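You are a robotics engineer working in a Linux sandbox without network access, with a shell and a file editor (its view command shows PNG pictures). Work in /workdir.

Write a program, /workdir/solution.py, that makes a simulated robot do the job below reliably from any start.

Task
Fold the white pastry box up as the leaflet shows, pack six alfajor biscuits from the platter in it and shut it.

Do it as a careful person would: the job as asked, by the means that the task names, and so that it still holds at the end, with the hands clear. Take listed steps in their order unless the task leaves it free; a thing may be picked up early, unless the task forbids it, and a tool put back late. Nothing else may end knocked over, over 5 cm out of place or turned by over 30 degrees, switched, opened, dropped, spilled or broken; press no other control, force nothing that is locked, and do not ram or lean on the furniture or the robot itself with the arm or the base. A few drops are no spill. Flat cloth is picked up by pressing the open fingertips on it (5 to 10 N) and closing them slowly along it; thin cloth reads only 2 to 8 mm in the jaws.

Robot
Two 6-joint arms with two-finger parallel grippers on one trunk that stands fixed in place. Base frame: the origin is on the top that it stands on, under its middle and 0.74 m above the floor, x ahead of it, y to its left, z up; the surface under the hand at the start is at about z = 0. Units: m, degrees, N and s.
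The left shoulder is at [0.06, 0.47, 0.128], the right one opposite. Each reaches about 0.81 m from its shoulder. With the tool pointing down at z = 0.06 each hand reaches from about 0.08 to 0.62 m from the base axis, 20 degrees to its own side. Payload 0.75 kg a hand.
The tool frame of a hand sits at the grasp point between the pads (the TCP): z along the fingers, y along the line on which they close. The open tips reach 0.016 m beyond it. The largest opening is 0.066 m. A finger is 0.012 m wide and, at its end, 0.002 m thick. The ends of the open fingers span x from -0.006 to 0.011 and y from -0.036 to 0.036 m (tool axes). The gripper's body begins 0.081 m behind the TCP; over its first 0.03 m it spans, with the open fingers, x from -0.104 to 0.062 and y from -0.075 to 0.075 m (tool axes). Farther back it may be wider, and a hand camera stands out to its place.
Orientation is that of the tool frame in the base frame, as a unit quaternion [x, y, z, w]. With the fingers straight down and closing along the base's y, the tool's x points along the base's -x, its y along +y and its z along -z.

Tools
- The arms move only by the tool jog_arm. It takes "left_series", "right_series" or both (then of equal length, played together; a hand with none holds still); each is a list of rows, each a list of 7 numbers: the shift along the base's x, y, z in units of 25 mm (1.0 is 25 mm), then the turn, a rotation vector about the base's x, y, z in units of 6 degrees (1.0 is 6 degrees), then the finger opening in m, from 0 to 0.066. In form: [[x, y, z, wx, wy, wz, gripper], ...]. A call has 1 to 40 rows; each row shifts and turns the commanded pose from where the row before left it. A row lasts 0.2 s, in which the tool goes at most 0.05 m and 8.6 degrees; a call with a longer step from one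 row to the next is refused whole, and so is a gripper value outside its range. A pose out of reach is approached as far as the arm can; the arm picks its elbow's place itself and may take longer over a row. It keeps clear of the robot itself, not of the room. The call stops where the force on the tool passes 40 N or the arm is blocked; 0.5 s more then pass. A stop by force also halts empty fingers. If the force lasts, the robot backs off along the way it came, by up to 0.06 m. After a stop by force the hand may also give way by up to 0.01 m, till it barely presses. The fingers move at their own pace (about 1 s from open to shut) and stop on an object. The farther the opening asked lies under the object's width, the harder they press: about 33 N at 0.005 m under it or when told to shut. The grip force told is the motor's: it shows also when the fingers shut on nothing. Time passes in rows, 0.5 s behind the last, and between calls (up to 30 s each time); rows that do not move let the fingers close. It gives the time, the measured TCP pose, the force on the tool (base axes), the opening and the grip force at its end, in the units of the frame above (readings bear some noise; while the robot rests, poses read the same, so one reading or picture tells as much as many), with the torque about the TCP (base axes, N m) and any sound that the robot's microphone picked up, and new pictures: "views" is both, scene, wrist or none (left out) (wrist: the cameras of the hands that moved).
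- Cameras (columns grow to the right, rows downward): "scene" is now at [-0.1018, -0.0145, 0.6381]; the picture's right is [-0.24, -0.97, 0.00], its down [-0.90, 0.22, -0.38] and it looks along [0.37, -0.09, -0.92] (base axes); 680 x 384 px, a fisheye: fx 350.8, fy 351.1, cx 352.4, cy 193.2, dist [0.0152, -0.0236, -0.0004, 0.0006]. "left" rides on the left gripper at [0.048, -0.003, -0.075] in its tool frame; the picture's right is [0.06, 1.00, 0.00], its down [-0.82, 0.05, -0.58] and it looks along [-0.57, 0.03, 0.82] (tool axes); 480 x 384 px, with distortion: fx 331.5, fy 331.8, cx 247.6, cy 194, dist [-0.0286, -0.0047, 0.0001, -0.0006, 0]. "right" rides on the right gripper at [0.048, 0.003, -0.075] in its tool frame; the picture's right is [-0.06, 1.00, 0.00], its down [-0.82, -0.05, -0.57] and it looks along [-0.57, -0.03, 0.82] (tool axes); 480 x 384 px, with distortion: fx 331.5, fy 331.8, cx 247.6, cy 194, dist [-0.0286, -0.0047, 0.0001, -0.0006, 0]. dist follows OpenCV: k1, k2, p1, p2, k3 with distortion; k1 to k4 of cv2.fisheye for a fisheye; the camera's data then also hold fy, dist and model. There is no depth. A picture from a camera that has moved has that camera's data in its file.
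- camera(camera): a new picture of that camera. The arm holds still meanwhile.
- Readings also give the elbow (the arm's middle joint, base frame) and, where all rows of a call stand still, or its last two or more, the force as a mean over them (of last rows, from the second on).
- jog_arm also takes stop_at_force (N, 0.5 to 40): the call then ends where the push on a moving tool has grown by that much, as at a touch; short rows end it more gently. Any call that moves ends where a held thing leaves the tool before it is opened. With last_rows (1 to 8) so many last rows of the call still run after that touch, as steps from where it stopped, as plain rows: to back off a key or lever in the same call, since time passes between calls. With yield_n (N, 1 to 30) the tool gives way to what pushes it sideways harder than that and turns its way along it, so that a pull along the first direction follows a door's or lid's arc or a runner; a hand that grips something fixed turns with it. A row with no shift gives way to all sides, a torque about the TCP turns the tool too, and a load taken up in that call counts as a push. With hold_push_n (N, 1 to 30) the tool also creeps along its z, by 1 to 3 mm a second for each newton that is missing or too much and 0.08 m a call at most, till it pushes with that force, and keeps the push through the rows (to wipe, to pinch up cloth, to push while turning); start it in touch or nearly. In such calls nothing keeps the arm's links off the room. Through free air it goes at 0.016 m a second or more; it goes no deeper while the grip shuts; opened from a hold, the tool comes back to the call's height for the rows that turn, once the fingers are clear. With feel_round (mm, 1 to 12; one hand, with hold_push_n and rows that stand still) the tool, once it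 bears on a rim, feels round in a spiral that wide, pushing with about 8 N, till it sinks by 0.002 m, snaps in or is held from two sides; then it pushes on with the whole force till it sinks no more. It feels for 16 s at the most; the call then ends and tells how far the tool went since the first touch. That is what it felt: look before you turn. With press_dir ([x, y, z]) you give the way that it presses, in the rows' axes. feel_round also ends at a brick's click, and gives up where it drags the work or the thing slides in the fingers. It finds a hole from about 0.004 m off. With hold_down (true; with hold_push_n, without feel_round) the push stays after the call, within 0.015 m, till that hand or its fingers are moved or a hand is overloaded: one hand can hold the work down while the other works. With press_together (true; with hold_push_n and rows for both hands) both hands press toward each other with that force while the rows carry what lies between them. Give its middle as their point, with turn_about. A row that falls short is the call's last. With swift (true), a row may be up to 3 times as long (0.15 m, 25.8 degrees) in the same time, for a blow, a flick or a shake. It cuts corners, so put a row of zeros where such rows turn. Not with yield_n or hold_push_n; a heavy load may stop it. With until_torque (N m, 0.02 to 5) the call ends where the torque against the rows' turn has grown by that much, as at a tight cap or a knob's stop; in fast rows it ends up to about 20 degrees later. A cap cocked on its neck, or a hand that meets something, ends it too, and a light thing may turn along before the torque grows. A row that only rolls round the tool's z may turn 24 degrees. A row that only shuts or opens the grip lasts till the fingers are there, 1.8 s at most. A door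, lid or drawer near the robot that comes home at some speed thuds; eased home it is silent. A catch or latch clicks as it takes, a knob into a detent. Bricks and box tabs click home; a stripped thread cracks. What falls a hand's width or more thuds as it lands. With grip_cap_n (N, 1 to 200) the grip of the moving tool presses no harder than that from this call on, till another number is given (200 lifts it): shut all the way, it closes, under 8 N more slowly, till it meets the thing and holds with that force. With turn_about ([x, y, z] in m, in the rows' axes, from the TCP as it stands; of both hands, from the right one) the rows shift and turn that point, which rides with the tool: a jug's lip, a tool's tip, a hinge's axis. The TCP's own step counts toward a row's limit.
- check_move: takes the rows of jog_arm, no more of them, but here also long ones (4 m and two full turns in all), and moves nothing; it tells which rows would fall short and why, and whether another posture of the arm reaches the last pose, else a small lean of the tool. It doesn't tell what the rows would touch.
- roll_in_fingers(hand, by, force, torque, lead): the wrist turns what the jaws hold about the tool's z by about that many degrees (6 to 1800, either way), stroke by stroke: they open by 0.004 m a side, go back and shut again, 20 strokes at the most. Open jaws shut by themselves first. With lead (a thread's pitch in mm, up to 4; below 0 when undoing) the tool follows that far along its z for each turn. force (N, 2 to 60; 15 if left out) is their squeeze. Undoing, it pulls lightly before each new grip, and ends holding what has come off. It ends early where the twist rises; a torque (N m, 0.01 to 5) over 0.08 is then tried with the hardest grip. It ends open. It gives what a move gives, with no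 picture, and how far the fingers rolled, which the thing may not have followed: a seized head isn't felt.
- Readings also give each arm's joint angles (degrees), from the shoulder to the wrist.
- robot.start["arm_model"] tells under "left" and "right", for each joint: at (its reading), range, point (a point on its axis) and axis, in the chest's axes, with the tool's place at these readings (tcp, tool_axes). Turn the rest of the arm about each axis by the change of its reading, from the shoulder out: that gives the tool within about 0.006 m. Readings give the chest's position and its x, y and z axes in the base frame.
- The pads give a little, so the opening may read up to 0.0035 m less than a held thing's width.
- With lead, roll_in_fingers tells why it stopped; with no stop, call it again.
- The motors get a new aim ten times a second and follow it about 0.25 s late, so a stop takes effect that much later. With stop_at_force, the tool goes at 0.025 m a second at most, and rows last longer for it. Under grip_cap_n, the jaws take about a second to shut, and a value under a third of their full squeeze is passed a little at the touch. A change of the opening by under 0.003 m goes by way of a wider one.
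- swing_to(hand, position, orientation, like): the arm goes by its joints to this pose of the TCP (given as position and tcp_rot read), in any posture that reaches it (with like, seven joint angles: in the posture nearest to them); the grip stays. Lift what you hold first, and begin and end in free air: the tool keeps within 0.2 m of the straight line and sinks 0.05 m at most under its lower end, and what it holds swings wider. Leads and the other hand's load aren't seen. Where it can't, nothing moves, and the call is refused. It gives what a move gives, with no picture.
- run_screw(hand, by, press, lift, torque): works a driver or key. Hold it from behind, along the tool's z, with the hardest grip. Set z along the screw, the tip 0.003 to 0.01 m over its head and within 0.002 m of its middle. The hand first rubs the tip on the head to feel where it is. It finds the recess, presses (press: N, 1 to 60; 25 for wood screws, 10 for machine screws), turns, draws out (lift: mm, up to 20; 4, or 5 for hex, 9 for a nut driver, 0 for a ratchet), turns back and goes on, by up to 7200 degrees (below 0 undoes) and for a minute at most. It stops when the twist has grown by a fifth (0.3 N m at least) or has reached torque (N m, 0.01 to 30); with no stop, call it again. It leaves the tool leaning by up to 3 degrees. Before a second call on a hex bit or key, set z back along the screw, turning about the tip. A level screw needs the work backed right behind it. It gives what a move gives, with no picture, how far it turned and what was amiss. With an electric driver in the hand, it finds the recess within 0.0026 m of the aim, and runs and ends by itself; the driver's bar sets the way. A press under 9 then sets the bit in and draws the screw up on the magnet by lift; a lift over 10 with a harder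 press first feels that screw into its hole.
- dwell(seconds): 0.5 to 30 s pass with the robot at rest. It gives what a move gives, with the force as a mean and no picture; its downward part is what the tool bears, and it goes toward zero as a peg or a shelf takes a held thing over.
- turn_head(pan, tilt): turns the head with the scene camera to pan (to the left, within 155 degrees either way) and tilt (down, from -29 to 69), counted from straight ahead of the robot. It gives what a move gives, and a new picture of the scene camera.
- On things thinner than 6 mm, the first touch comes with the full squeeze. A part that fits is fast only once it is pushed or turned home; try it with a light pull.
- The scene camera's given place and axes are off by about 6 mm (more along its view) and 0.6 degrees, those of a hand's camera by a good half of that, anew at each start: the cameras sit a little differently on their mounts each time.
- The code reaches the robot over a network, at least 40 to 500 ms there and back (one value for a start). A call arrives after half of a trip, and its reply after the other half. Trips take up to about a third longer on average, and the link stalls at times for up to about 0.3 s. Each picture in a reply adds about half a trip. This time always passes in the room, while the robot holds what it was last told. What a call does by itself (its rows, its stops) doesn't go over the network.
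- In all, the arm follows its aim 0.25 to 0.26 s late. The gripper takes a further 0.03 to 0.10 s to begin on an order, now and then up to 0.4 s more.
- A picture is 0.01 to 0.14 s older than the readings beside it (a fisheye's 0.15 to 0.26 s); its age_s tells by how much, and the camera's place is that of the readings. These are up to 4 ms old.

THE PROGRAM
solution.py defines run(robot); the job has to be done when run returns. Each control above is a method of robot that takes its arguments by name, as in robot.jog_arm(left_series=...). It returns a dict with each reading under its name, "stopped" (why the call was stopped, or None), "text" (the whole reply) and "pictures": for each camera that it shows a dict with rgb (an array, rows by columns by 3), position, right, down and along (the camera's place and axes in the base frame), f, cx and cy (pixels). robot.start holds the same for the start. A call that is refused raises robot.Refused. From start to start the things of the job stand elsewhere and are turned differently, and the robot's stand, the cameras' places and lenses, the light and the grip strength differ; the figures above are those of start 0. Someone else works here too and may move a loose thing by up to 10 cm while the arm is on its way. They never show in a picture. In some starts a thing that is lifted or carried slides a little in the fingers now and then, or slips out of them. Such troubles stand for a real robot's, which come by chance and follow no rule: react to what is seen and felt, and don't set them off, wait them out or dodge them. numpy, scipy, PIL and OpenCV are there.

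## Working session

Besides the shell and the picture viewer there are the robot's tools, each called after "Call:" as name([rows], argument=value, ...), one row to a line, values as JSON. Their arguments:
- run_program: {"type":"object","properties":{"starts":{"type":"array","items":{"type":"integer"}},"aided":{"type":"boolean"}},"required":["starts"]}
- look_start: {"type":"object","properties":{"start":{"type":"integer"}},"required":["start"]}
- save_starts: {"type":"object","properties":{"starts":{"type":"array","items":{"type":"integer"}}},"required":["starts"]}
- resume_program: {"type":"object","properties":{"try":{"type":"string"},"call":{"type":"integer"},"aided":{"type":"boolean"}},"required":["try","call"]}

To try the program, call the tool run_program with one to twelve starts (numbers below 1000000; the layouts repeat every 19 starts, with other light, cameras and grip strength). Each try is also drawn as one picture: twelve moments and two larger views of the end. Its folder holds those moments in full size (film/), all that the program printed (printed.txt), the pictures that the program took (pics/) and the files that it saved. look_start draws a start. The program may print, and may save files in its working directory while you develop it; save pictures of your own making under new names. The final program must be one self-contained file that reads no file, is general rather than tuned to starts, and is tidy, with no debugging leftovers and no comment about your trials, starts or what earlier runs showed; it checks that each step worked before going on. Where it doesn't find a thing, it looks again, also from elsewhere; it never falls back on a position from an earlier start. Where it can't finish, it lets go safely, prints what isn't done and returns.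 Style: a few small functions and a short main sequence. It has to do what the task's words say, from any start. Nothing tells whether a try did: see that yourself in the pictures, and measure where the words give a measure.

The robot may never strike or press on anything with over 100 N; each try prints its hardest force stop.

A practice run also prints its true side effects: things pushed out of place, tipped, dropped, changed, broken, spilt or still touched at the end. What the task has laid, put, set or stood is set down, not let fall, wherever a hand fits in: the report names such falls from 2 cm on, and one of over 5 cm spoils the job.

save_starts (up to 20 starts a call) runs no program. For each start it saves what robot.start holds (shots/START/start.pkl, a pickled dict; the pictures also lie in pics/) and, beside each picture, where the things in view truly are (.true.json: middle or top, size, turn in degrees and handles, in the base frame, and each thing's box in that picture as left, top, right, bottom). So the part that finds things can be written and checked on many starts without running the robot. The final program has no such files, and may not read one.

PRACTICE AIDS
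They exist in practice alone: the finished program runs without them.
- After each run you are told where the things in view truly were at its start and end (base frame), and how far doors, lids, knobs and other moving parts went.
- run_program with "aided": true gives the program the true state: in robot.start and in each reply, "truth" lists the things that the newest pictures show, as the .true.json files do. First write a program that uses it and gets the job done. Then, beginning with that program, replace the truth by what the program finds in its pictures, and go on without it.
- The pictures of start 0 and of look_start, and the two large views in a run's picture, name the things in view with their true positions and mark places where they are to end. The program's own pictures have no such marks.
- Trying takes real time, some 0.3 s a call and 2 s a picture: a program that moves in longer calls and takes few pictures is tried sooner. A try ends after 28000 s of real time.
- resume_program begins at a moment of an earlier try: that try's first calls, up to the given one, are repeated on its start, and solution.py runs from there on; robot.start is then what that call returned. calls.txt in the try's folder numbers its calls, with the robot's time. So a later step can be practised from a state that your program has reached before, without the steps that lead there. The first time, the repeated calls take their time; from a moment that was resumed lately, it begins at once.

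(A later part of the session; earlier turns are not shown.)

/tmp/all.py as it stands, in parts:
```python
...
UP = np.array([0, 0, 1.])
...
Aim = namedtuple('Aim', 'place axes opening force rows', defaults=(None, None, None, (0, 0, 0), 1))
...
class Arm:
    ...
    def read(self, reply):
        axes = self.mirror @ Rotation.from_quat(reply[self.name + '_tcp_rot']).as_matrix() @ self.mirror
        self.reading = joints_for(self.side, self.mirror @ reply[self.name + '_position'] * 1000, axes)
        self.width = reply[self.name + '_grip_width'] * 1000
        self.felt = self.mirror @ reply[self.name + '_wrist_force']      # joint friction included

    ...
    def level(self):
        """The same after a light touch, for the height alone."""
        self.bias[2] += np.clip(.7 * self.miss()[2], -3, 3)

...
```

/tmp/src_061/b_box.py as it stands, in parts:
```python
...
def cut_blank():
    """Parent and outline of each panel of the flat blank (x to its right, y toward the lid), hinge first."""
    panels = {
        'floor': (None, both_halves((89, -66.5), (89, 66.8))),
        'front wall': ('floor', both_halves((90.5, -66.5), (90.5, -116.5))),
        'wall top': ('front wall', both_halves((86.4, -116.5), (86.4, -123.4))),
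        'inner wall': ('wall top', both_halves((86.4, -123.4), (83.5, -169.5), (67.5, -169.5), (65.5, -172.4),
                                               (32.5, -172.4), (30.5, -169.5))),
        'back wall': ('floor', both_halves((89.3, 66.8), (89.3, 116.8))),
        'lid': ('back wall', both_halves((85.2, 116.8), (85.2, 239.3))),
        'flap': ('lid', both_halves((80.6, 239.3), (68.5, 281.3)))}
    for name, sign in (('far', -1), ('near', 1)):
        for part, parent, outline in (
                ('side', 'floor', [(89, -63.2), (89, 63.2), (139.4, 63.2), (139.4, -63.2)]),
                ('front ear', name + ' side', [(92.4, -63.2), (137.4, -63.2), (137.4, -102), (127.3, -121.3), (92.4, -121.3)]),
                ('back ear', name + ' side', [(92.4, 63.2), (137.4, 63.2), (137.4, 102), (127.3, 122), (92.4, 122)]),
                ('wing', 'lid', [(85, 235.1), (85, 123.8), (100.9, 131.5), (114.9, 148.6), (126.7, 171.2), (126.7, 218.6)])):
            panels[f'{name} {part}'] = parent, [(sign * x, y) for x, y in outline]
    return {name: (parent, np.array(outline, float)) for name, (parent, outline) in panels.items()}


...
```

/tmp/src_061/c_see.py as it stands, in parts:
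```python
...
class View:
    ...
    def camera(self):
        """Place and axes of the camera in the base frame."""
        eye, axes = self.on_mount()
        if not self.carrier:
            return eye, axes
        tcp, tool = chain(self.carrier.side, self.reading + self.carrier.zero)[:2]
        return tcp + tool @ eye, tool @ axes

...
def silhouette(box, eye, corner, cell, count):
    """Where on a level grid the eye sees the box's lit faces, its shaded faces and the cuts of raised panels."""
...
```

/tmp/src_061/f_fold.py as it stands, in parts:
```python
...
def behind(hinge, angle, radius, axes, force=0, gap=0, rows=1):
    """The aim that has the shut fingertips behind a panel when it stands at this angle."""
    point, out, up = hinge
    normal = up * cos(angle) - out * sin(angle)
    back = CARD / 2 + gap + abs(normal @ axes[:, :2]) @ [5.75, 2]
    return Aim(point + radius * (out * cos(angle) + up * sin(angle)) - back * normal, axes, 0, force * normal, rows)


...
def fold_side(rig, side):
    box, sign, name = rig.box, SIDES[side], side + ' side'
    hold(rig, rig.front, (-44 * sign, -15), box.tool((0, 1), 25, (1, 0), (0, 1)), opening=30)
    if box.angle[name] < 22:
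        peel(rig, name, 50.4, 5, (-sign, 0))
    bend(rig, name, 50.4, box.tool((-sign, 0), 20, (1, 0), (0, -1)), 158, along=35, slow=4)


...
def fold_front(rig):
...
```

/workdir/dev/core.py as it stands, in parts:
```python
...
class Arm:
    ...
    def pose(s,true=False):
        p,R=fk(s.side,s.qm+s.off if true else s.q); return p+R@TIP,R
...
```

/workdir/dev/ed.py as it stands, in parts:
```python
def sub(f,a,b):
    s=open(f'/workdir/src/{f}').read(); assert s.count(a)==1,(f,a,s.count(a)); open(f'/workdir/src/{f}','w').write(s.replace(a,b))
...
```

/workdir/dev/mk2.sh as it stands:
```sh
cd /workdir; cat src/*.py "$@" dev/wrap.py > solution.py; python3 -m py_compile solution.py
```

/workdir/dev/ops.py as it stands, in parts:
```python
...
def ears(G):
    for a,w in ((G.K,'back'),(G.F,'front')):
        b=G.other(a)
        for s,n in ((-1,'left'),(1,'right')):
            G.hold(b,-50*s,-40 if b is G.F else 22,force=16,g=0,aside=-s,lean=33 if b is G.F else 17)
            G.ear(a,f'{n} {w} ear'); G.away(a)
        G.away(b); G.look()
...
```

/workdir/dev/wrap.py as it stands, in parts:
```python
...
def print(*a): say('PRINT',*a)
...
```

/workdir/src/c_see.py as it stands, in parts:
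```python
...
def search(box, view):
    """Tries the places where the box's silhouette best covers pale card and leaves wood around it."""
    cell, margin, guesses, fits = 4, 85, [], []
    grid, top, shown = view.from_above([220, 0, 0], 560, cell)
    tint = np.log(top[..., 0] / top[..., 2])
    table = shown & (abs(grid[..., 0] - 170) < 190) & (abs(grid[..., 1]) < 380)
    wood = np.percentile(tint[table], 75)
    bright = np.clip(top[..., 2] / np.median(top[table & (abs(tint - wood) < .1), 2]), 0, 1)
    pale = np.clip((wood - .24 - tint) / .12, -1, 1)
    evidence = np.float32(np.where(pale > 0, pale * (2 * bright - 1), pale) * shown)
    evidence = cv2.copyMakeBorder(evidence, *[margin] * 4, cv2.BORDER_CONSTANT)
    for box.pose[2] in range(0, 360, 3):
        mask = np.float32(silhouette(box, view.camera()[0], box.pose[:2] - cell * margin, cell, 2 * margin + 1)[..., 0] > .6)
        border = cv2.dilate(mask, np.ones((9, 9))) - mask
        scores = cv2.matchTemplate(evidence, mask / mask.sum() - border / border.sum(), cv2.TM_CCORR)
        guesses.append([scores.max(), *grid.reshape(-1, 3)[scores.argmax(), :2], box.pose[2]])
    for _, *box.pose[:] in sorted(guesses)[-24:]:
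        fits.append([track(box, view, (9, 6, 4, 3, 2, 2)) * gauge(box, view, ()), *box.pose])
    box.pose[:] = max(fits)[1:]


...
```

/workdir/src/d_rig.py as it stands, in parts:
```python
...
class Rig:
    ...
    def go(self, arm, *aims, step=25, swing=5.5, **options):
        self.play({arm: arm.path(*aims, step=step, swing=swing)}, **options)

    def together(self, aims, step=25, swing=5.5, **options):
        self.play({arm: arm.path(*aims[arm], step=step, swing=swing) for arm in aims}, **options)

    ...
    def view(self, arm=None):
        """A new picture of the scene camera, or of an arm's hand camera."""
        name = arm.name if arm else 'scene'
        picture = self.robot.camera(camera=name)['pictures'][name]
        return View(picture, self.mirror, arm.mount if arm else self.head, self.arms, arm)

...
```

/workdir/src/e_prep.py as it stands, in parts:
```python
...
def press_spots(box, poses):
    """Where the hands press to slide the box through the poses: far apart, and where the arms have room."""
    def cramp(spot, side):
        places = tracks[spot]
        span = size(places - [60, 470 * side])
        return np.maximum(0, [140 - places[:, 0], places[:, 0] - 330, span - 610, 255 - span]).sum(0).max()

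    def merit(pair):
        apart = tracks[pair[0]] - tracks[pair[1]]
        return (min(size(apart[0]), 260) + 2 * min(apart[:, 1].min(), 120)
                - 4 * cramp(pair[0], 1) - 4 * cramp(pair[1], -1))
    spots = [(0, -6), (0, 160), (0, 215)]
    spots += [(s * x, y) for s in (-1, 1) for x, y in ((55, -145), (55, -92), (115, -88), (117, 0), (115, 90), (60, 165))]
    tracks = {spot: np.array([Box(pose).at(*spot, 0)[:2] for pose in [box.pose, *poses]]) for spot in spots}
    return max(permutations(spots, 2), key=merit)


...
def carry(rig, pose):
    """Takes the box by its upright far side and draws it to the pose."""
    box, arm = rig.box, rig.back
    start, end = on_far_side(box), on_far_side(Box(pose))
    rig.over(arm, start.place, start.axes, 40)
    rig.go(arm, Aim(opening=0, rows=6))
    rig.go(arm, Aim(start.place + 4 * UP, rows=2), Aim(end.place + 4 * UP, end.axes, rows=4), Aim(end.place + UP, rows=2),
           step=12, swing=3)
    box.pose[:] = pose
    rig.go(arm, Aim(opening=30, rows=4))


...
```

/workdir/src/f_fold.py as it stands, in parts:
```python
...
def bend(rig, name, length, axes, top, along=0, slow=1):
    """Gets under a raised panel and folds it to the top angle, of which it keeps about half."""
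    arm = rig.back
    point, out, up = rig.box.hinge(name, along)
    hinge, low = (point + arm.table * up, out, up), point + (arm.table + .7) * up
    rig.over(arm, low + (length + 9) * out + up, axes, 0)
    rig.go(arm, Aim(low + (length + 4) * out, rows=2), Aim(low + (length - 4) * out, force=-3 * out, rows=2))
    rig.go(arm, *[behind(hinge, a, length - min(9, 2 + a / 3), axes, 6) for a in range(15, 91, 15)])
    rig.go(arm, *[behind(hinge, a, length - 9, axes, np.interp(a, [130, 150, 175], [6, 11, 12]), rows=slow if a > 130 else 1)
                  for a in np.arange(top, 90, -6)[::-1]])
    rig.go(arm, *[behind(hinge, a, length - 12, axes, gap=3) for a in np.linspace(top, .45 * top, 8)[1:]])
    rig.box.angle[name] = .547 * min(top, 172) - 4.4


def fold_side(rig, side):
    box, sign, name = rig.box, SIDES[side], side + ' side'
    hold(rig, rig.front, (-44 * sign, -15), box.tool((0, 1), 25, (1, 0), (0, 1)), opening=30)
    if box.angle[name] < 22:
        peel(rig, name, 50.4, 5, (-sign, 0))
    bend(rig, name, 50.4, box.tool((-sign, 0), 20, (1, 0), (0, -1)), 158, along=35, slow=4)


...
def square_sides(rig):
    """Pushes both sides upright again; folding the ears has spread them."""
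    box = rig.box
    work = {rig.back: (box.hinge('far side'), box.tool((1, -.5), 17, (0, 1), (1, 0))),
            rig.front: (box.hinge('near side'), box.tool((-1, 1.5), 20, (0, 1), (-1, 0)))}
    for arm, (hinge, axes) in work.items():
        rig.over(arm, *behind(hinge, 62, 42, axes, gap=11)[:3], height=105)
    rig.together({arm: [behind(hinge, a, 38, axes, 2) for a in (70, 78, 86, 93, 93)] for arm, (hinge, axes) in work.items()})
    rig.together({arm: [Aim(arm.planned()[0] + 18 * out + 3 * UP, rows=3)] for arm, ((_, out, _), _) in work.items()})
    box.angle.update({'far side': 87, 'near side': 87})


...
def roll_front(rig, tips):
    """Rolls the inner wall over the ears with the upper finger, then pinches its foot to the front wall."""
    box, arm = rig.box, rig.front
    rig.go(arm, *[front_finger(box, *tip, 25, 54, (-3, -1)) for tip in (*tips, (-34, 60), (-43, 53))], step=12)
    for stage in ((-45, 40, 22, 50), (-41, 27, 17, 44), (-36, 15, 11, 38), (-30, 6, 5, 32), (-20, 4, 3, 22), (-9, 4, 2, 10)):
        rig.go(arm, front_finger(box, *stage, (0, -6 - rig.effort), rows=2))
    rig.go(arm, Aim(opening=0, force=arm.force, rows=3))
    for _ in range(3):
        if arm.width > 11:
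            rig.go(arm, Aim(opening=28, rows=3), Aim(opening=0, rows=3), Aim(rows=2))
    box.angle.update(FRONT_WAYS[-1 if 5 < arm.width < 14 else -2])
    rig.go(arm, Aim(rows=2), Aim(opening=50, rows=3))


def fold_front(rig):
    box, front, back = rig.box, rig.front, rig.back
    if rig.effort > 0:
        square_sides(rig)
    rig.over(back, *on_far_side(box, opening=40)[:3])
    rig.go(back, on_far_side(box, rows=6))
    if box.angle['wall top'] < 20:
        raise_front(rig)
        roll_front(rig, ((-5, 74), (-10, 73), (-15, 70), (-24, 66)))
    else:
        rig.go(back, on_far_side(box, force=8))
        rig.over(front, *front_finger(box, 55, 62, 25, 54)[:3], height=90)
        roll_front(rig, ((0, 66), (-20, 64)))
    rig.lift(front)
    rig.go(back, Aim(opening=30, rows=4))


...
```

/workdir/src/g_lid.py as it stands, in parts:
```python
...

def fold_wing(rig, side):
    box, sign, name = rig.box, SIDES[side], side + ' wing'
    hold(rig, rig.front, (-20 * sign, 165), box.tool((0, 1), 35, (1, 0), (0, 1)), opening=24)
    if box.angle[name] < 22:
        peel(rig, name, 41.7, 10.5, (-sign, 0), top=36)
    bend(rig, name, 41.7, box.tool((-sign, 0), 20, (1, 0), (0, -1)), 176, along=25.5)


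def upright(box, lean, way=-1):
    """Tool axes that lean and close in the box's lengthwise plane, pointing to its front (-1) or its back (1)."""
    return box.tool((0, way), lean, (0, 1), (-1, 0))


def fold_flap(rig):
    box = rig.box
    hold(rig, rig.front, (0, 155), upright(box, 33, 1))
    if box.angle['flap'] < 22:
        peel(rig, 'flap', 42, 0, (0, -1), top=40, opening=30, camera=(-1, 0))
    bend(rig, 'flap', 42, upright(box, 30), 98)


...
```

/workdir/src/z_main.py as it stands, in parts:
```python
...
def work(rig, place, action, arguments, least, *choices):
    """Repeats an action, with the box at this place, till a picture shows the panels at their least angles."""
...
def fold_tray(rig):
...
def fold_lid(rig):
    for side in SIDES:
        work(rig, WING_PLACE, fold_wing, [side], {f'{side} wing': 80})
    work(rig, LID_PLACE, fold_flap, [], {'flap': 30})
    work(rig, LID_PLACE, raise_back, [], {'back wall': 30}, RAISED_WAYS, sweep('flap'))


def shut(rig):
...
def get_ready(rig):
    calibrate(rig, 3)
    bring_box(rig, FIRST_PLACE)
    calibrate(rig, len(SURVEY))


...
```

```bash
cd /workdir; cat src/h_pack.py src/z_main.py; cat dev/wrap.py; cat dev/ed.py
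```

```text
# ---------------------------------------------------------------- packing

# Where each biscuit goes in the box (x, y), the way the fingers close there, and the hand's tilt off the walls.
BEDS = np.array([(-54, 27, 0, 0, 10), (54, 27, 0, 0, -10), (-54, -23, 0, 0, 10), (54, -23, 0, 0, -10),
                 (0, 27, 30, 0, 0), (0, -22, 25, -10, 0)])
BISCUIT = 18         # height
PLATTER = 8          # height of its bottom
# Corners of the fingers round a biscuit, at their tips and level with the box's rim.
FINGER_CORNERS = np.array([[(a * x, b * y, z) for a in (-1, 1) for b in (-1, 1)] for x, y, z in ((6, 29, 0), (15, 42, -45))])


def look_down(rig, point, distance):
    return rig.look_at(rig.front, point, distance, rig.box.tool((1, .6), 30, (0, 1), (-1, 0)))


def packed(rig):
    """The places (x, y) in the box of the biscuits that the front hand's camera sees in it."""
    box = rig.box
    view = look_down(rig, box.at(0, 0, 20), 220)
    seen = find_biscuits(view, box.at(0, 0, CARD + BISCUIT), half=115, cell=1)
    places = ((seen[:, :3] - box.at(0, 0, 0)) @ box.axes)[:, :2]
    return places[(abs(places) < [74, 55]).all(1) & (seen[:, 3] > .45)]


def loose_biscuits(rig, view):
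    """The tops of the biscuits outside the box, the nearest first."""
    seen = find_biscuits(view)
    seen = seen[np.isinf(rig.box.first_hit(view.camera()[0], seen[:, :3])) & (seen[:, 3] > .5), :3]
    return seen[np.argsort(size(seen - rig.box.at(0, 0, 0)))]


def free_beds(inside):
    return [bed for bed in BEDS if (size(inside - bed[:2]) > 40).all()]


def carrying(box, yaw=0, about_x=0, about_y=0):
    """The axes of the tool that holds a biscuit, turned and tilted by so many degrees."""
    return turn(box.axes @ np.radians([about_x, about_y, 0])) @ yawed(yaw) @ box.tool((0, 1), 12, (1, 0), (0, 1))


def locate(rig, top, axes):
    """Looks closely at a biscuit on the platter or on the table. Gives the place for the fingertips, if any."""
    rig.over(rig.front, np.array([*top[:2], 46]), axes, 66, height=66)
    view = rig.view(rig.front)
    seen = np.vstack([find_biscuits(view, [*top[:2], base + BISCUIT], half=45, cell=.75) + [0, 0, 0, base / 150]
                      for base in (PLATTER, 0)])
    seen = seen[(size(seen[:, :2] - top[:2]) < 25) & (seen[:, 3] > .4)]
    return seen[seen[:, 3].argmax(), :3] - 12 * UP if len(seen) else None


def pick(rig, place, opening):
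    """Closes the fingers gently on the biscuit below them."""
    arm = rig.front
    rig.go(arm, Aim(place + 22 * UP, opening=opening, rows=2), Aim(place, rows=3), free=True)
    for _ in range(3):
        if arm.width > 42:
            rig.go(arm, Aim(opening=0), Aim(rows=4), grip_cap_n=3.5)


def check_held(arm):
    if not 35 < arm.width < 46:
        raise Trouble('the biscuit is not in the fingers')


def set_down(rig, place, axes):
    """Carries the held biscuit to where the fingertips are at this place and lets go of it."""
    arm = rig.front
    check_held(arm)
    rig.over(arm, place + 22 * UP, axes, 0, height=66)
    check_held(arm)
    rig.go(arm, Aim(place, rows=4), free=True)
    rig.go(arm, Aim(opening=46), Aim(), Aim(place - 22 * axes[:, 2], rows=2), Aim(place - 56 * axes[:, 2]))


def lay_in(rig, bed):
    set_down(rig, rig.box.at(*bed[:2], 9.5 + .3 * size(bed[3:])), carrying(rig.box, *bed[2:]))


def fill_beds(rig, inside):
    """Moves loose biscuits to the beds that are free; one that can't be laid there goes back."""
    axes, tops = carrying(Box(FIRST_PLACE)), loose_biscuits(rig, rig.scene)
    for spot in rig.box.at(0, -130, 0), rig.box.at(0, -250, 0):
        if not len(tops):
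            tops = loose_biscuits(rig, look_down(rig, spot, 300))
    sightings = (locate(rig, top, axes) for top in tops)
    for bed, place in zip(free_beds(inside), (place for place in sightings if place is not None)):
        pick(rig, place, 58)
        try:
            lay_in(rig, bed)
        except Trouble:
            set_down(rig, place, axes)
            raise


def move_stray(rig, stray, others):
    """Moves a biscuit that lies astray in the box to the nearest free bed."""
    def room(axes):
        tips, shanks = (FINGER_CORNERS @ axes.T @ box.axes)[..., :2] + stray
        return min(([87, 58] - abs(shanks)).min(), size(tips[:, None] - others).min(initial=99) - 20)
    box, place = rig.box, rig.box.at(*stray, CARD + 6)
    axes = max((carrying(box, yaw, tilt) for yaw in range(-90, 91, 15) for tilt in (0, -12)), key=room)
    rig.over(rig.front, place - 60 * axes[:, 2], axes, 52)
    pick(rig, place, 52)
    lay_in(rig, min(free_beds(others) or BEDS, key=lambda bed: size(stray - bed[:2])))


def pack(rig):
    """Packs biscuits, with a gentle grip, till the hand's camera shows six of them in their beds."""
    for round_ in range(10):
        inside = packed(rig)
        astray = size(inside[:, None] - BEDS[:, :2]).min(1)
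        if (astray > 9).any() and round_ < 6:
            rig.attempt(move_stray, inside[astray.argmax()], np.delete(inside, astray.argmax(), 0))
        elif len(inside) < len(BEDS):
            rig.attempt(fill_beds, inside)
        else:
            rig.go(rig.front, Aim(), grip_cap_n=200)
            return
    raise Trouble(f'only {len(inside)} biscuits are in the box')


# ---------------------------------------------------------------- the job

# Where the box is worked on (x, y, yaw), so that both hands have room.
TRAY_PLACE, WING_PLACE, LID_PLACE = np.array([[243, -130, 180.], [185, -22, 180], [235, -22, 187]])
RAISED_WAYS = [{'back wall': wall, 'lid': lid} for wall in range(0, 60, 3) for lid in (-2, 2, 6)]
SHUT_WAYS = [{'back wall': wall, 'lid': lid} for wall in range(34, 91, 4)      # sprung open, or with the flap in
             for lid in range(-24 if wall < 70 else 72, wall + 8, 3)]


def sweep(name):
    """The ways that one panel may stand."""
    lowest = {'ear': -45, 'side': 57}.get(name.split()[-1], 0)
    return [{name: angle} for angle in range(lowest, 112, 3)]


def side_ways(side):
    """The ways that a side may stand before its ears are folded; an upright one has them bent outward."""
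    return [{f'{side} side': angle, f'{side} front ear': ear, f'{side} back ear': ear}
            for angle in range(0, 106, 3) for ear in [np.interp(angle, [62, 84], [0, -33])]]


def work(rig, place, action, arguments, least, *choices):
    """Repeats an action, with the box at this place, till a picture shows the panels at their least angles."""
    rig.effort = 0
    for _ in range(6):
        bring_box(rig, place)
        trouble = rig.attempt(action, *arguments, choices=choices or [sweep(name) for name in least])
        if all(rig.box.angle[name] >= angle for name, angle in least.items()):
            return
        if "robot's body" in trouble:
            place = place + [12, 10, 0]
        else:
            rig.effort = np.clip(rig.effort + (-1 if trouble else 1), -1, 3)
    raise Trouble(f'the {" and the ".join(least)} will not stay folded')


def lock_front(rig):
    """Rolls the front wall over the ears and presses it down till both of its tabs have clicked."""
    rig.clicks = 0
    for x in (0, -45, 45, 0, 0):
        work(rig, TRAY_PLACE, fold_front, [], {'inner wall': 90}, FRONT_WAYS)
        if rig.clicks < 2:
            rig.attempt(press_front, x, choices=[FRONT_WAYS])
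        if rig.clicks >= 2:
            rig.box.angle.update(FRONT_WAYS[-1])
            return
    raise Trouble('the tabs of the front wall do not click in')


def fold_tray(rig):
    for side, place in (('far', FIRST_PLACE), ('near', TRAY_PLACE)):
        work(rig, place, fold_side, [side], {f'{side} side': 70}, side_ways(side))
    for end in ('back', 'front'):
        for side in SIDES:
            ear = f'{side} {end} ear'
            work(rig, TRAY_PLACE, fold_ear, [side, end], {ear: 70}, sweep(f'{side} side'), sweep(ear))
    work(rig, TRAY_PLACE, square_sides, [], {'far side': 80, 'near side': 80})
    lock_front(rig)
    rig.box.angle.update({f'{side} {part}': 90 for side in SIDES for part in ('side', 'front ear')})


def fold_lid(rig):
    for side in SIDES:
        work(rig, WING_PLACE, fold_wing, [side], {f'{side} wing': 80})
    work(rig, LID_PLACE, fold_flap, [], {'flap': 30})
    work(rig, LID_PLACE, raise_back, [], {'back wall': 30}, RAISED_WAYS, sweep('flap'))


def shut(rig):
    box, pressed, rig.effort = rig.box, False, -1
    for _ in range(8):
        nearly = box.angle['back wall'] + box.angle['lid'] > 150
        if nearly and pressed and lid_angle(box, rig.scene) >= 88:
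            return
        rig.effort = min(2, rig.effort + (not nearly))
        rig.attempt(press_lid if nearly else shut_lid, choices=[SHUT_WAYS, sweep('flap')])
        pressed = nearly
    raise Trouble('the lid will not stay shut')


def get_ready(rig):
    calibrate(rig, 3)
    bring_box(rig, FIRST_PLACE)
    calibrate(rig, len(SURVEY))


def run(robot):
    left = {get_ready: 'squaring the blank up', fold_tray: 'folding the tray', fold_lid: 'folding the lid',
            pack: 'packing the biscuits', shut: 'shutting the box'}
    try:
        rig = begin(robot)
        for step in list(left):
            step(rig)
            del left[step]
        print('The box is folded, packed with six biscuits and shut.')
    except (Trouble, robot.Refused) as trouble:
        print(f'Stopped: {trouble}. Not done: {", ".join(left.values())}.')

# ======== development harness ========
import os, sys, pickle, traceback
from scipy.spatial import cKDTree
np.set_printoptions(suppress=True,linewidth=250,precision=1)
FAKE='FAKE' in os.environ; _TXT=[]; _BIS=[]; _NOTES=[]
def say(*a): _TXT.append(' '.join(str(x) for x in a))
_v=lambda v,d=0:'('+' '.join(f'{x:.{d}f}' for x in v).replace('-0 ','0 ')+')'
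def note(*a): _NOTES.append((len(_W.log)-1,*a))
def _bx(x,y,z,st=12):
    g=[np.linspace(a,b,max(2,int(abs(b-a)/st)+2)) for a,b in (x,y,z)]; P=np.stack(np.meshgrid(*g,indexing='ij'),-1).reshape(-1,3)
    return P[(np.isin(P[:,0],x))|(np.isin(P[:,1],y))|(np.isin(P[:,2],z))]
_BODY=np.vstack([_bx((-28,35),(-75,75),(-81,-111)),_bx((-30,30),(-36,36),(-111,-225)),_bx((-104,-28),(-22,22),(-81,-135)),_bx((38,62),(-10,10),(-66,-88))])
def _fing(g):
    o=[]
    for z in np.linspace(16,-80,25):
        f=lambda *v:np.interp(-z,[-16,40,80],v)
        o+=[(x,s*(g/2+y),z) for s in(-1,1) for x in (f(-1.5,-12,-23),f(10,21,33)) for y in (f(0,4.5,9),f(2,18,30))]
    return np.array(o)
def _cloud(a,q,g):
    p,R,P,A=chain(a.side,q); t=np.linspace(0,1,16)[:,None]; d=unit(P[3]-P[2]); u=unit(np.cross(d,[0,0,1])); v=np.cross(d,u)
    arm=np.vstack([P[2]+(P[3]-P[2])*t+30*w for w in (u,-u,v,-v)])
    return np.vstack([_BODY@R.T+p,arm]),_fing(g)@R.T+p
_LIM=np.radians([[-175,175],[-104,70],[-88,88],[-175,175],[-105,126],[-175,175]])
def _check(G,paths,free):
    n=max(map(len,paths.values())); worst={}; fr=G.box.frames()
    def mark(k,v,lim,i):
        if v<lim and v<worst.get(k,(1e9,))[0]: worst[k]=(v,i)
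    last={a:a.joints for a in G.arms}
    for i in range(n):
        C=[]
        for a in G.arms:
            if a in paths: p,R,g=paths[a][min(i,len(paths[a])-1)][:3]; q=joints_for(a.side,p-R@FINGERTIP,R)
            else: q,g=a.joints,a.opening
            b,f=_cloud(a,q,g); C.append(np.vstack([b,f])); k='F' if a.side>0 else 'K'
            if a not in paths: continue
            mark(k+' jump',-np.degrees(abs(q-last[a]).max()),-20,i); last[a]=q
            mark(k+' reach',606-size(chain(a.side,q)[2][3]-[60,470*a.side,128]),20,i); mark(k+' q5',np.degrees(q[4]),15,i)
            m=np.degrees(np.minimum(q-_LIM[:,0],_LIM[:,1]-q)); mark(k+f' lim{m.argmin()+1}',m.min(),4,i)
            mark(k+' table',b[:,2].min(),20,i)
            mark(k+' pole',(np.hypot(b[:,0]+.16*b[:,2],b[:,1])-28-12*(b[:,2]<110)).min(),35,i)
            mark(k+' base',np.hypot(b[:len(_BODY),0]-60,b[:len(_BODY),1]-470*a.side).min()-92,30,i)
            if G.mirror[1,1]<0: c=C[-1]; mark(k+' leaflet',.8*(397+.29*(235+c[:,1])+.71*c[:,2]-c[:,0]+(c[:,1]<-290)*999).min(),12,i)
            for nm,(R,t) in fr.items():
                o=PANELS[nm][1]; lo,hi=[*o.min(0),0],[*o.max(0),3]
                l=(b-t)@R; mark(f'{k} {nm}',size(l-np.clip(l,lo,hi)).min(),10,i)
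                if free and i>2 and R[2,2]<.99: l=(f-t)@R; mark(f'{k} finger {nm}',size(l-np.clip(l,lo,hi)).min(),4,i)
        mark('hands',cKDTree(C[0]).query(C[1])[0].min(),20,i)
    G.worst=worst
    if worst: say('   !!',', '.join(f'{k} {v:.0f}@{i}/{n}' for k,(v,i) in worst.items()))
_ab=lambda n:{'far wing':'FWg','near wing':'NWg'}.get(n) or ''.join(w[0] for w in n.split()).upper()
def _truth(G,r,state={}):
    "true box pose and angles in the planning frame"
    T={x['name'][17:]:x for x in r.get('truth',[]) if x['name'].startswith('white pastry box')}; f=G.mirror[1,1]; old=dict(state)
    for n,x in T.items():
        n=n.replace('lid ','').replace('left','far' if f>0 else 'near').replace('right','near' if f>0 else 'far')
        if 'now' in x: state[n]=x['now']
    A=[];B=[]
    if '' in T: A.append(0); B.append(complex(*T['']['centre'][:2])); state['tilt']=T['']['tilt']
    for n,h in (('front wall',-66.5j),('back wall',66.8j),('left side',-89),('right side',89),('lid',116.8j),('lid flap',239.3j),('wall top',-116.5j)):
        if n in T and T[n]['pivot'][2]<.003: A.append(h); B.append(complex(*T[n]['pivot'][:2]))
    if len(A)>1:
        A=np.array(A); B=np.array(B)*1000; a=np.angle(((B-B.mean())*(A-A.mean()).conj()).sum()); c=B.mean()-A.mean()*np.exp(1j*a)
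        state['pose']=np.array([c.real,c.imag*f,(np.degrees(a) if f>0 else 180-np.degrees(a))%360])
    bis=[f"b{_v(np.array(x['centre'])*[1000,1000*f,1000])}" for x in r.get('truth',[]) if x['name'].startswith('alfajor') and min([size(np.array(x['centre'])-c) for c in _BIS]+[1])>.003 and not _BIS.append(np.array(x['centre']))]
    news=' '.join(f'{_ab(n)}={v:.0f}' for n,v in state.items() if n!='pose' and round(v)!=round(old.get(n,0)))
    if 'pose' in state and abs(state['pose']-old.get('pose',0)).max()>1.2: news+=f" B{_v(state['pose'])}"
    elif 'pose' in old: state['pose']=old['pose'] if len(A)<2 else state['pose']
    return state,news+' '+' '.join(bis) if bis else news
def _caller():
    return '>'.join(f.name for f in traceback.extract_stack()[:-2] if f.name not in('run','go','together','main','attempt','step','work','fold_tray','fold_lid','get_ready') and f.name[0] not in '<_')[-24:]
_play0=Rig.play
def _play(G,paths,free=False,**k):
    if FAKE: _check(G,paths,free)
    bad=''
    try: _play0(G,paths,free,**k)
    except Trouble as e: bad=str(e); raise
    finally:
        r=G.reply; s=f"{len(_W.log)-1} t{r['time']:.0f} {_caller()}"
        for a in paths:
            p=a.planned()[0]; s+=f" {'F' if a.side>0 else 'K'}{_v(p)} e{_v(a.measured()[0]-p,1)} f{_v(G.mirror@r[a.name+'_wrist_force'])} g{a.width:.0f}"
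        say(s,bad,r.get('heard',''),'|',_truth(G,r)[1])
Rig.play=_play
_view0=Rig.view
def _view(G,arm=None):
    v=_view0(G,arm); st,news=_truth(G,_W.log[-1][2])
    note('view',arm.side if arm else 0,dict(flip=G.mirror[1,1],pose=G.box.pose.copy(),angle=dict(G.box.angle),head=G.head.copy(),zero=[a.zero.copy() for a in G.arms],mount=[a.mount.copy() for a in G.arms],truth=dict(st)))
    if news: say('   seen |',news)
    return v
Rig.view=_view
_find0=Rig.find_box
def _find(G,*a,**k):
    old=G.box.pose.copy(); v=_find0(G,*a,**k); st=_truth(G,_W.log[-1][2])[0]; d=G.box.pose-st.get('pose',G.box.pose); d[2]=wrap(d[2])
    say(f'{len(_W.log)-1}    box',_v(G.box.pose),'moved',_v(G.box.pose-old,1),'err',_v(d,1),'share %.2f'%edge_share(G.box,G.scene),*[f'{_ab(n)} {G.box.angle[n]:.0f}/{st.get(n,0):.0f}' for w in a for n in w[0]]); return v
_att0=Rig.attempt
def _att(G,action,*a,**k):
    say('##',action.__name__,*[x for x in a if isinstance(x,str)],G.effort); return _att0(G,action,*a,**k)
Rig.attempt=_att
_packed0=packed
def packed(G):
    v=_packed0(G); say('   packed',*[_v(p) for p in v]); return v
Rig.find_box=_find
class _Log:
    def __init__(s,robot):
        s._r=robot; s.start=robot.start; s.Refused=robot.Refused; s.log=[('start',{},robot.start)]
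    def __getattr__(s,name):
        f=getattr(s._r,name)
        def g(**k):
            r=f(**k); s.log.append((name,k,r)); return r
        return g
def print(*a): say('PRINT',*a)
_run=run
def run(robot):
    w=globals()['_W']=_Log(robot)
    try: _run(w)
    except Exception: say(traceback.format_exc()[-400:])
    finally:
        def slim(r):
            r=dict(r); r.pop('text',None)
            if 'pictures' in r: r['pictures']={c:{**p,'rgb':cv2.imencode('.png',np.ascontiguousarray(p['rgb']))[1]} for c,p in r['pictures'].items()}
            return r
        if not FAKE: pickle.dump([(n,k,slim(r)) for n,k,r in w.log],open('log.pkl','wb')); pickle.dump(_NOTES,open('notes.pkl','wb'))
        open('log.txt','w').write('\n'.join(_TXT)+'\n')
def sub(f,a,b):
    s=open(f'/workdir/src/{f}').read(); assert s.count(a)==1,(f,a,s.count(a)); open(f'/workdir/src/{f}','w').write(s.replace(a,b))
def between(f,a,z,b):
    s=open(f'/workdir/src/{f}').read(); assert s.count(a)==1,(f,a,s.count(a)); i=s.index(a); j=s.index(z,i) if z else len(s); open(f'/workdir/src/{f}','w').write(s[:i]+b+s[j:])
```

```bash
cd /workdir; cp -r src /tmp/src_pre_tidy; cat > /tmp/t1.py <<'EOF'
exec(open('dev/ed.py').read())
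sub('b_box.py',"""                ('front ear', name + ' side', [(92.4, -63.2), (137.4, -63.2), (137.4, -102), (127.3, -121.3), (92.4, -121.3)]),
""","""                ('front ear', name + ' side',
                 [(92.4, -63.2), (137.4, -63.2), (137.4, -102), (127.3, -121.3), (92.4, -121.3)]),
""")
sub('b_box.py',"""                ('wing', 'lid', [(85, 235.1), (85, 123.8), (100.9, 131.5), (114.9, 148.6), (126.7, 171.2), (126.7, 218.6)])):
""","""                ('wing', 'lid',
                 [(85, 235.1), (85, 123.8), (100.9, 131.5), (114.9, 148.6), (126.7, 171.2), (126.7, 218.6)])):
""")
sub('c_see.py',"""        mask = np.float32(silhouette(box, view.camera()[0], box.pose[:2] - cell * margin, cell, 2 * margin + 1)[..., 0] > .6)
""","""        faces = silhouette(box, view.camera()[0], box.pose[:2] - cell * margin, cell, 2 * margin + 1)
        mask = np.float32(faces[..., 0] > .6)
""")
sub('e_prep.py',"""    spots += [(s * x, y) for s in (-1, 1) for x, y in ((55, -145), (55, -92), (115, -88), (117, 0), (115, 90), (60, 165))]
""","""    spots += [(s * x, y) for s in (-1, 1)
              for x, y in ((55, -145), (55, -92), (115, -88), (117, 0), (115, 90), (60, 165))]
""")
sub('e_prep.py',"""    rig.go(arm, Aim(start.place + 4 * UP, rows=2), Aim(end.place + 4 * UP, end.axes, rows=4), Aim(end.place + UP, rows=2),
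           step=12, swing=3)
""","""    rig.go(arm, Aim(start.place + 4 * UP, rows=2), Aim(end.place + 4 * UP, end.axes, rows=4),
           Aim(end.place + UP, rows=2), step=12, swing=3)
""")
sub('f_fold.py',"""    rig.go(arm, *[behind(hinge, a, length - 9, axes, np.interp(a, [130, 150, 175], [6, 11, 12]), rows=slow if a > 130 else 1)
                  for a in np.arange(top, 90, -6)[::-1]])
""","""    rig.go(arm, *[behind(hinge, a, length - 9, axes, np.interp(a, [130, 150, 175], [6, 11, 12]),
                         rows=slow if a > 130 else 1) for a in np.arange(top, 90, -6)[::-1]])
""")
sub('f_fold.py',"""    rig.together({arm: [behind(hinge, a, 38, axes, 2) for a in (70, 78, 86, 93, 93)] for arm, (hinge, axes) in work.items()})
""","""    rig.together({arm: [behind(hinge, a, 38, axes, 2) for a in (70, 78, 86, 93, 93)]
                  for arm, (hinge, axes) in work.items()})
""")
sub('f_fold.py',"""    for stage in ((-45, 40, 22, 50), (-41, 27, 17, 44), (-36, 15, 11, 38), (-30, 6, 5, 32), (-20, 4, 3, 22), (-9, 4, 2, 10)):
""","""    for stage in ((-45, 40, 22, 50), (-41, 27, 17, 44), (-36, 15, 11, 38), (-30, 6, 5, 32), (-20, 4, 3, 22),
                  (-9, 4, 2, 10)):
""")
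sub('h_pack.py',"""FINGER_CORNERS = np.array([[(a * x, b * y, z) for a in (-1, 1) for b in (-1, 1)] for x, y, z in ((6, 29, 0), (15, 42, -45))])
""","""FINGER_CORNERS = np.array([[(a * x, b * y, z) for a in (-1, 1) for b in (-1, 1)]
                           for x, y, z in ((6, 29, 0), (15, 42, -45))])
""")
sub('f_fold.py',"def fold_side(rig, side):\n",'def fold_side(rig, side):\n    """Folds a side far over, so that it springs back to about upright."""\n')
sub('f_fold.py',"def fold_front(rig):\n",'def fold_front(rig):\n    """Folds the front wall up and its inner wall down while the back hand grips the far side."""\n')
sub('g_lid.py',"def fold_wing(rig, side):\n",'def fold_wing(rig, side):\n    """Folds a wing of the lid flat over, so that it springs back to upright."""\n')
sub('g_lid.py',"def fold_flap(rig):\n",'def fold_flap(rig):\n    """Creases the flap of the lid; it is bent the rest of the way as it is tucked in."""\n')
sub('z_main.py',"def fold_tray(rig):\n",'def fold_tray(rig):\n    """Sides up, ears in, and the front wall over the ears."""\n')
sub('z_main.py',"def fold_lid(rig):\n",'def fold_lid(rig):\n    """Wings, flap and back wall."""\n')
sub('z_main.py',"def shut(rig):\n",'def shut(rig):\n    """Swings the lid over and presses it home, till a picture shows that it stays level."""\n')
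sub('z_main.py',"def get_ready(rig):\n",'def get_ready(rig):\n    """Calibrates well enough to slide the blank to the working place, and there in full."""\n')
import glob
fs=sorted(glob.glob('src/*.py'))
for f in fs:
    s=open(f).read().rstrip('\n')+('\n' if f==fs[-1] else '\n\n\n'); open(f,'w').write(s)
EOF
python3 /tmp/t1.py; cat src/*.py | awk 'length>120{print NR": "length}'; cat src/*.py | grep -n -B3 -A2 '^# ------' | head -80; export OMP_NUM_THREADS=1; bash dev/mk2.sh; time python3 dev/fake2.py 0 | tail -25 | cut -c1-200
```

```text
19-    """A step did not go as planned."""
20-
21-
22:# ---------------------------------------------------------------- geometry
23-
24-def sin(degrees):
--
57-    return turn(np.radians(degrees) * UP)
58-
59-
60:# ---------------------------------------------------------------- arms
61-
62-JOINT_AXES = np.eye(3)[[2, 1, 1, 0, 1, 0]]
--
203-        return links + [[*tcp + axes @ ball[:3], ball[3]] for ball in hand] + [[*points[0, :2], 10, 105]]
204-
205-
206:# ---------------------------------------------------------------- the box
207-
208-def both_halves(*points):
--
345-        return points[shown], across[shown], RIM_PANEL[shown]
346-
347-
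348:# ---------------------------------------------------------------- seeing
349-
350-POLE = [[-.16 * z, 0, z, 46 if z == 0 else 30] for z in range(0, 500, 25)]
--
607-    return np.column_stack([centres, score[peaks]])[np.argsort(-score[peaks])]
608-
609-
610:# ---------------------------------------------------------------- the robot at the box
611-
612-class Rig:
--
775-        return self.view(arm)
776-
777-
778:# ---------------------------------------------------------------- getting ready
779-
780-FIRST_PLACE = np.array([186, -140, 180.])      # x, y, yaw of the box while its far side is folded
--
941-    raise Trouble('the box does not slide to the working place')
942-
943-
944:# ---------------------------------------------------------------- folding the tray
945-
946-SIDES = {'far': -1, 'near': 1}
--
1115-    rig.go(arm, Aim(rows=2), Aim(box.at(x, -64, 66)), Aim(box.at(x, -120, 76)))
1116-
1117-
1118:# ---------------------------------------------------------------- the lid
1119-
1120-def fold_wing(rig, side):
--
1267-    rig.go(arm, Aim(box.at(0, -35, 62), rows=5))
1268-
1269-
1270:# ---------------------------------------------------------------- packing
1271-
1272-# Where each biscuit goes in the box (x, y), the way the fingers close there, and the hand's tilt off the walls.
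--
1389-    raise Trouble(f'only {len(inside)} biscuits are in the box')
1390-
1391-
1392:# ---------------------------------------------------------------- the job
1393-
1394-# Where the box is worked on (x, y, yaw), so that both hands have room.
== start 0 time 815 calls 377
PRINT The box is folded, packed with six biscuits and shut.
   survey: K base 27@12
   ear near back: K base 25@148, K jump -29@148
   ear near front: F pole 29@172, hands 14@173
   front: hands 18@196
   wing far: F near back ear 0@221, hands 10@243
   wing near: F far back ear 0@249, hands 10@271
   flap: F far back ear 8@284, F near back ear 8@284
real	0m22.637s
user	0m21.857s
sys	0m0.643s
```

```bash
cd /workdir; ls; ls view | head -50; ls tries 2>/dev/null | tail -5; which pyflakes flake8 pylint
```

```text
__pycache__
dev
pics
runs
shots
solution.py
src
start0
view
a.png
b.png
s18.png
sheet0.png
sheet12.png
sheet18.png
sheet6.png
which: no pyflakes in (/usr/local/sbin:/usr/local/bin:/usr/sbin:/usr/bin:/sbin:/bin)
which: no flake8 in (/usr/local/sbin:/usr/local/bin:/usr/sbin:/usr/bin:/sbin:/bin)
which: no pylint in (/usr/local/sbin:/usr/local/bin:/usr/sbin:/usr/bin:/sbin:/bin)
```

```bash
cd /workdir; ls start0/pics pics | head -30; ls runs | tail -5; ls dev; cat start0/pics/000_scene.json | head -c 600; grep -rl -i leaflet dev/*.py dev/*.txt dev/*.md 2>/dev/null
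```

```text
pics:

start0/pics:
000_left.json
000_left.png
000_right.json
000_right.png
000_scene.json
000_scene.png
061_start56
062_start46
063_start46
064_start46
065_start46
B.pkl
C6.pkl
D53.pkl
D54.pkl
D55.pkl
D56.pkl
D60.pkl
D61.pkl
X6.pkl
act.sh
bis_ds.py
box.py
chk.py
core.py
core_old.py
ds.py
dyn.py
dyn2.py
dyn3.py
e1.py
e10.py
e11.py
e12.py
e13.py
e2.py
e3.py
e4.py
e5.py
e6.py
e7.py
e8.py
e9.py
ed.py
fake.py
fake2.py
fake3.py
fakehook.py
fing.py
fit0.py
fit1.py
g1.py
g2.py
g3.py
g4.py
g5.py
g6.py
g7.py
g8.py
geo.py
kin.py
last.sh
lg.sh
lib.py
lib0.py
logwrap.py
mk.sh
mk2.sh
ops.py
ops2.py
ops2_v1.py
ops_v1.py
p1.py
p2.py
q1.py
q2.py
q3.py
q4.py
q5.py
q6.py
r.sh
room.py
rs.sh
sheet.py
show.sh
st.py
state.py
stateA.py
stiff.py
sum.sh
t1.py
t2.py
t3.py
t4.py
t5.py
t6.py
wrap.py
x1.py
x2.py
x3.py
y1.py
y2.py
{"position": [-0.1018, -0.0145, 0.6381], "right": [-0.2418, -0.9703, 0.0], "down": [-0.8957, 0.2232, -0.3845], "along": [0.373, -0.093, -0.9231], "f": 350.8, "cx": 352.4, "cy": 193.2, "fy": 351.1, "dist": [0.0152, -0.0236, -0.0004, 0.0006], "model": "fisheye", "age_s": 0.226}dev/room.py
dev/wrap.py
```

View /workdir/start0/pics/000_scene.png

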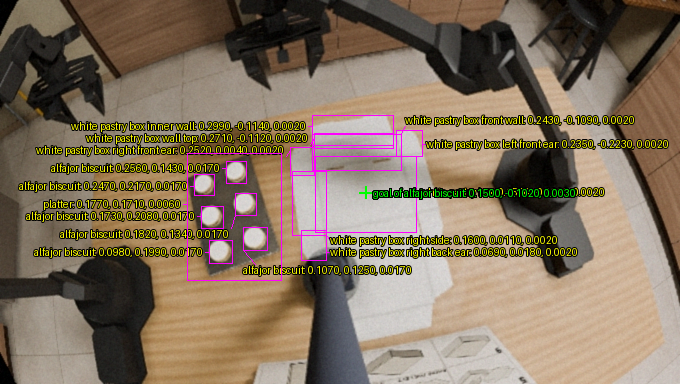

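```bash
cd /workdir; ls runs | head -20 | tr '\n' ' '; for d in runs/001* runs/002* runs/003*; do echo $d; ls $d/pics | head -30 | grep png | tr '\n' ' '; echo; done; ls /tmp/*.png 2>/dev/null | head
```

```text
002_start1 003_start18 004_start18 005_start12 006_start12 007_start1 007_start12 008_start12 009_start12 010_start12 011_start12 012_start12 013_start12 014_start12 015_start12 016_start12 017_start12 018_start12 019_start12 020_start12 runs/001*

runs/002_start1
000_left.png 000_right.png 000_scene.png 
runs/003_start18
000_left.png 000_right.png 000_scene.png 002_scene.png 003_right.png 004_right.png 006_right.png 007_right.png 008_right.png 010_right.png 011_right.png 012_right.png 014_right.png 015_right.png 016_right.png ls: cannot access 'runs/001*/pics': No such file or directory
```

```bash
cd /workdir; python3 -c "
from PIL import Image
import glob
fs=sorted(glob.glob('runs/003_start18/pics/*.png'))[2:]
W=4;im=Image.new('RGB',(W*400,((len(fs)+W-1)//W)*260))
for i,f in enumerate(fs):
    im.paste(Image.open(f).convert('RGB').resize((400,260)),((i%W)*400,(i//W)*260))
im.save('view/a.png');print(fs)"
```

```text
['runs/003_start18/pics/000_scene.png', 'runs/003_start18/pics/002_scene.png', 'runs/003_start18/pics/003_right.png', 'runs/003_start18/pics/004_right.png', 'runs/003_start18/pics/006_right.png', 'runs/003_start18/pics/007_right.png', 'runs/003_start18/pics/008_right.png', 'runs/003_start18/pics/010_right.png', 'runs/003_start18/pics/011_right.png', 'runs/003_start18/pics/012_right.png', 'runs/003_start18/pics/014_right.png', 'runs/003_start18/pics/015_right.png', 'runs/003_start18/pics/016_right.png']
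```

View /workdir/view/a.png

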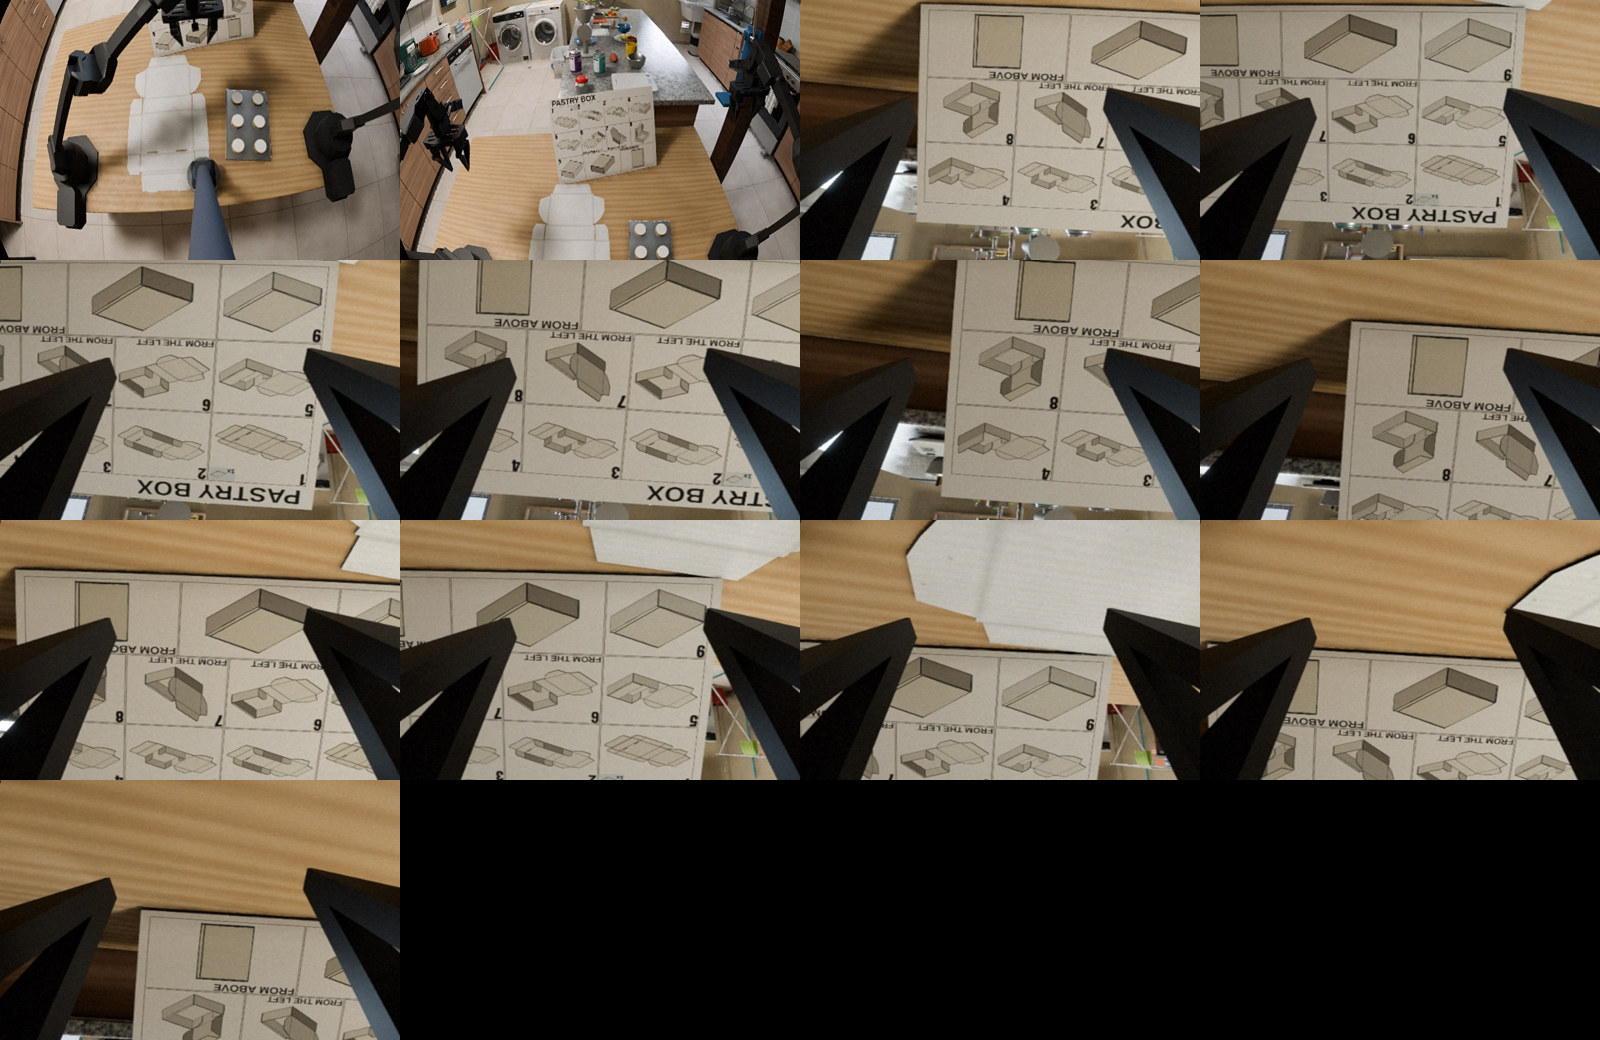

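```bash
cd /workdir; python3 -c "
from PIL import Image
P='runs/003_start18/pics/%03d_right.png'
im=Image.new('RGB',(1600,1100))
a=Image.open(P%3).convert('RGB').crop((130,90,480,320)).rotate(180).resize((800,526),Image.LANCZOS); im.paste(a,(0,0))
a=Image.open(P%6).convert('RGB').crop((90,110,400,330)).rotate(180).resize((800,568),Image.LANCZOS); im.paste(a,(800,0))
a=Image.open(P%7).convert('RGB').crop((40,110,380,330)).rotate(180).resize((800,518),Image.LANCZOS); im.paste(a,(0,570))
a=Image.open(P%12).convert('RGB').crop((100,190,400,384)).rotate(180).resize((800,518),Image.LANCZOS); im.paste(a,(800,570))
im.save('view/a.png')"
```

```text
(no output)
```

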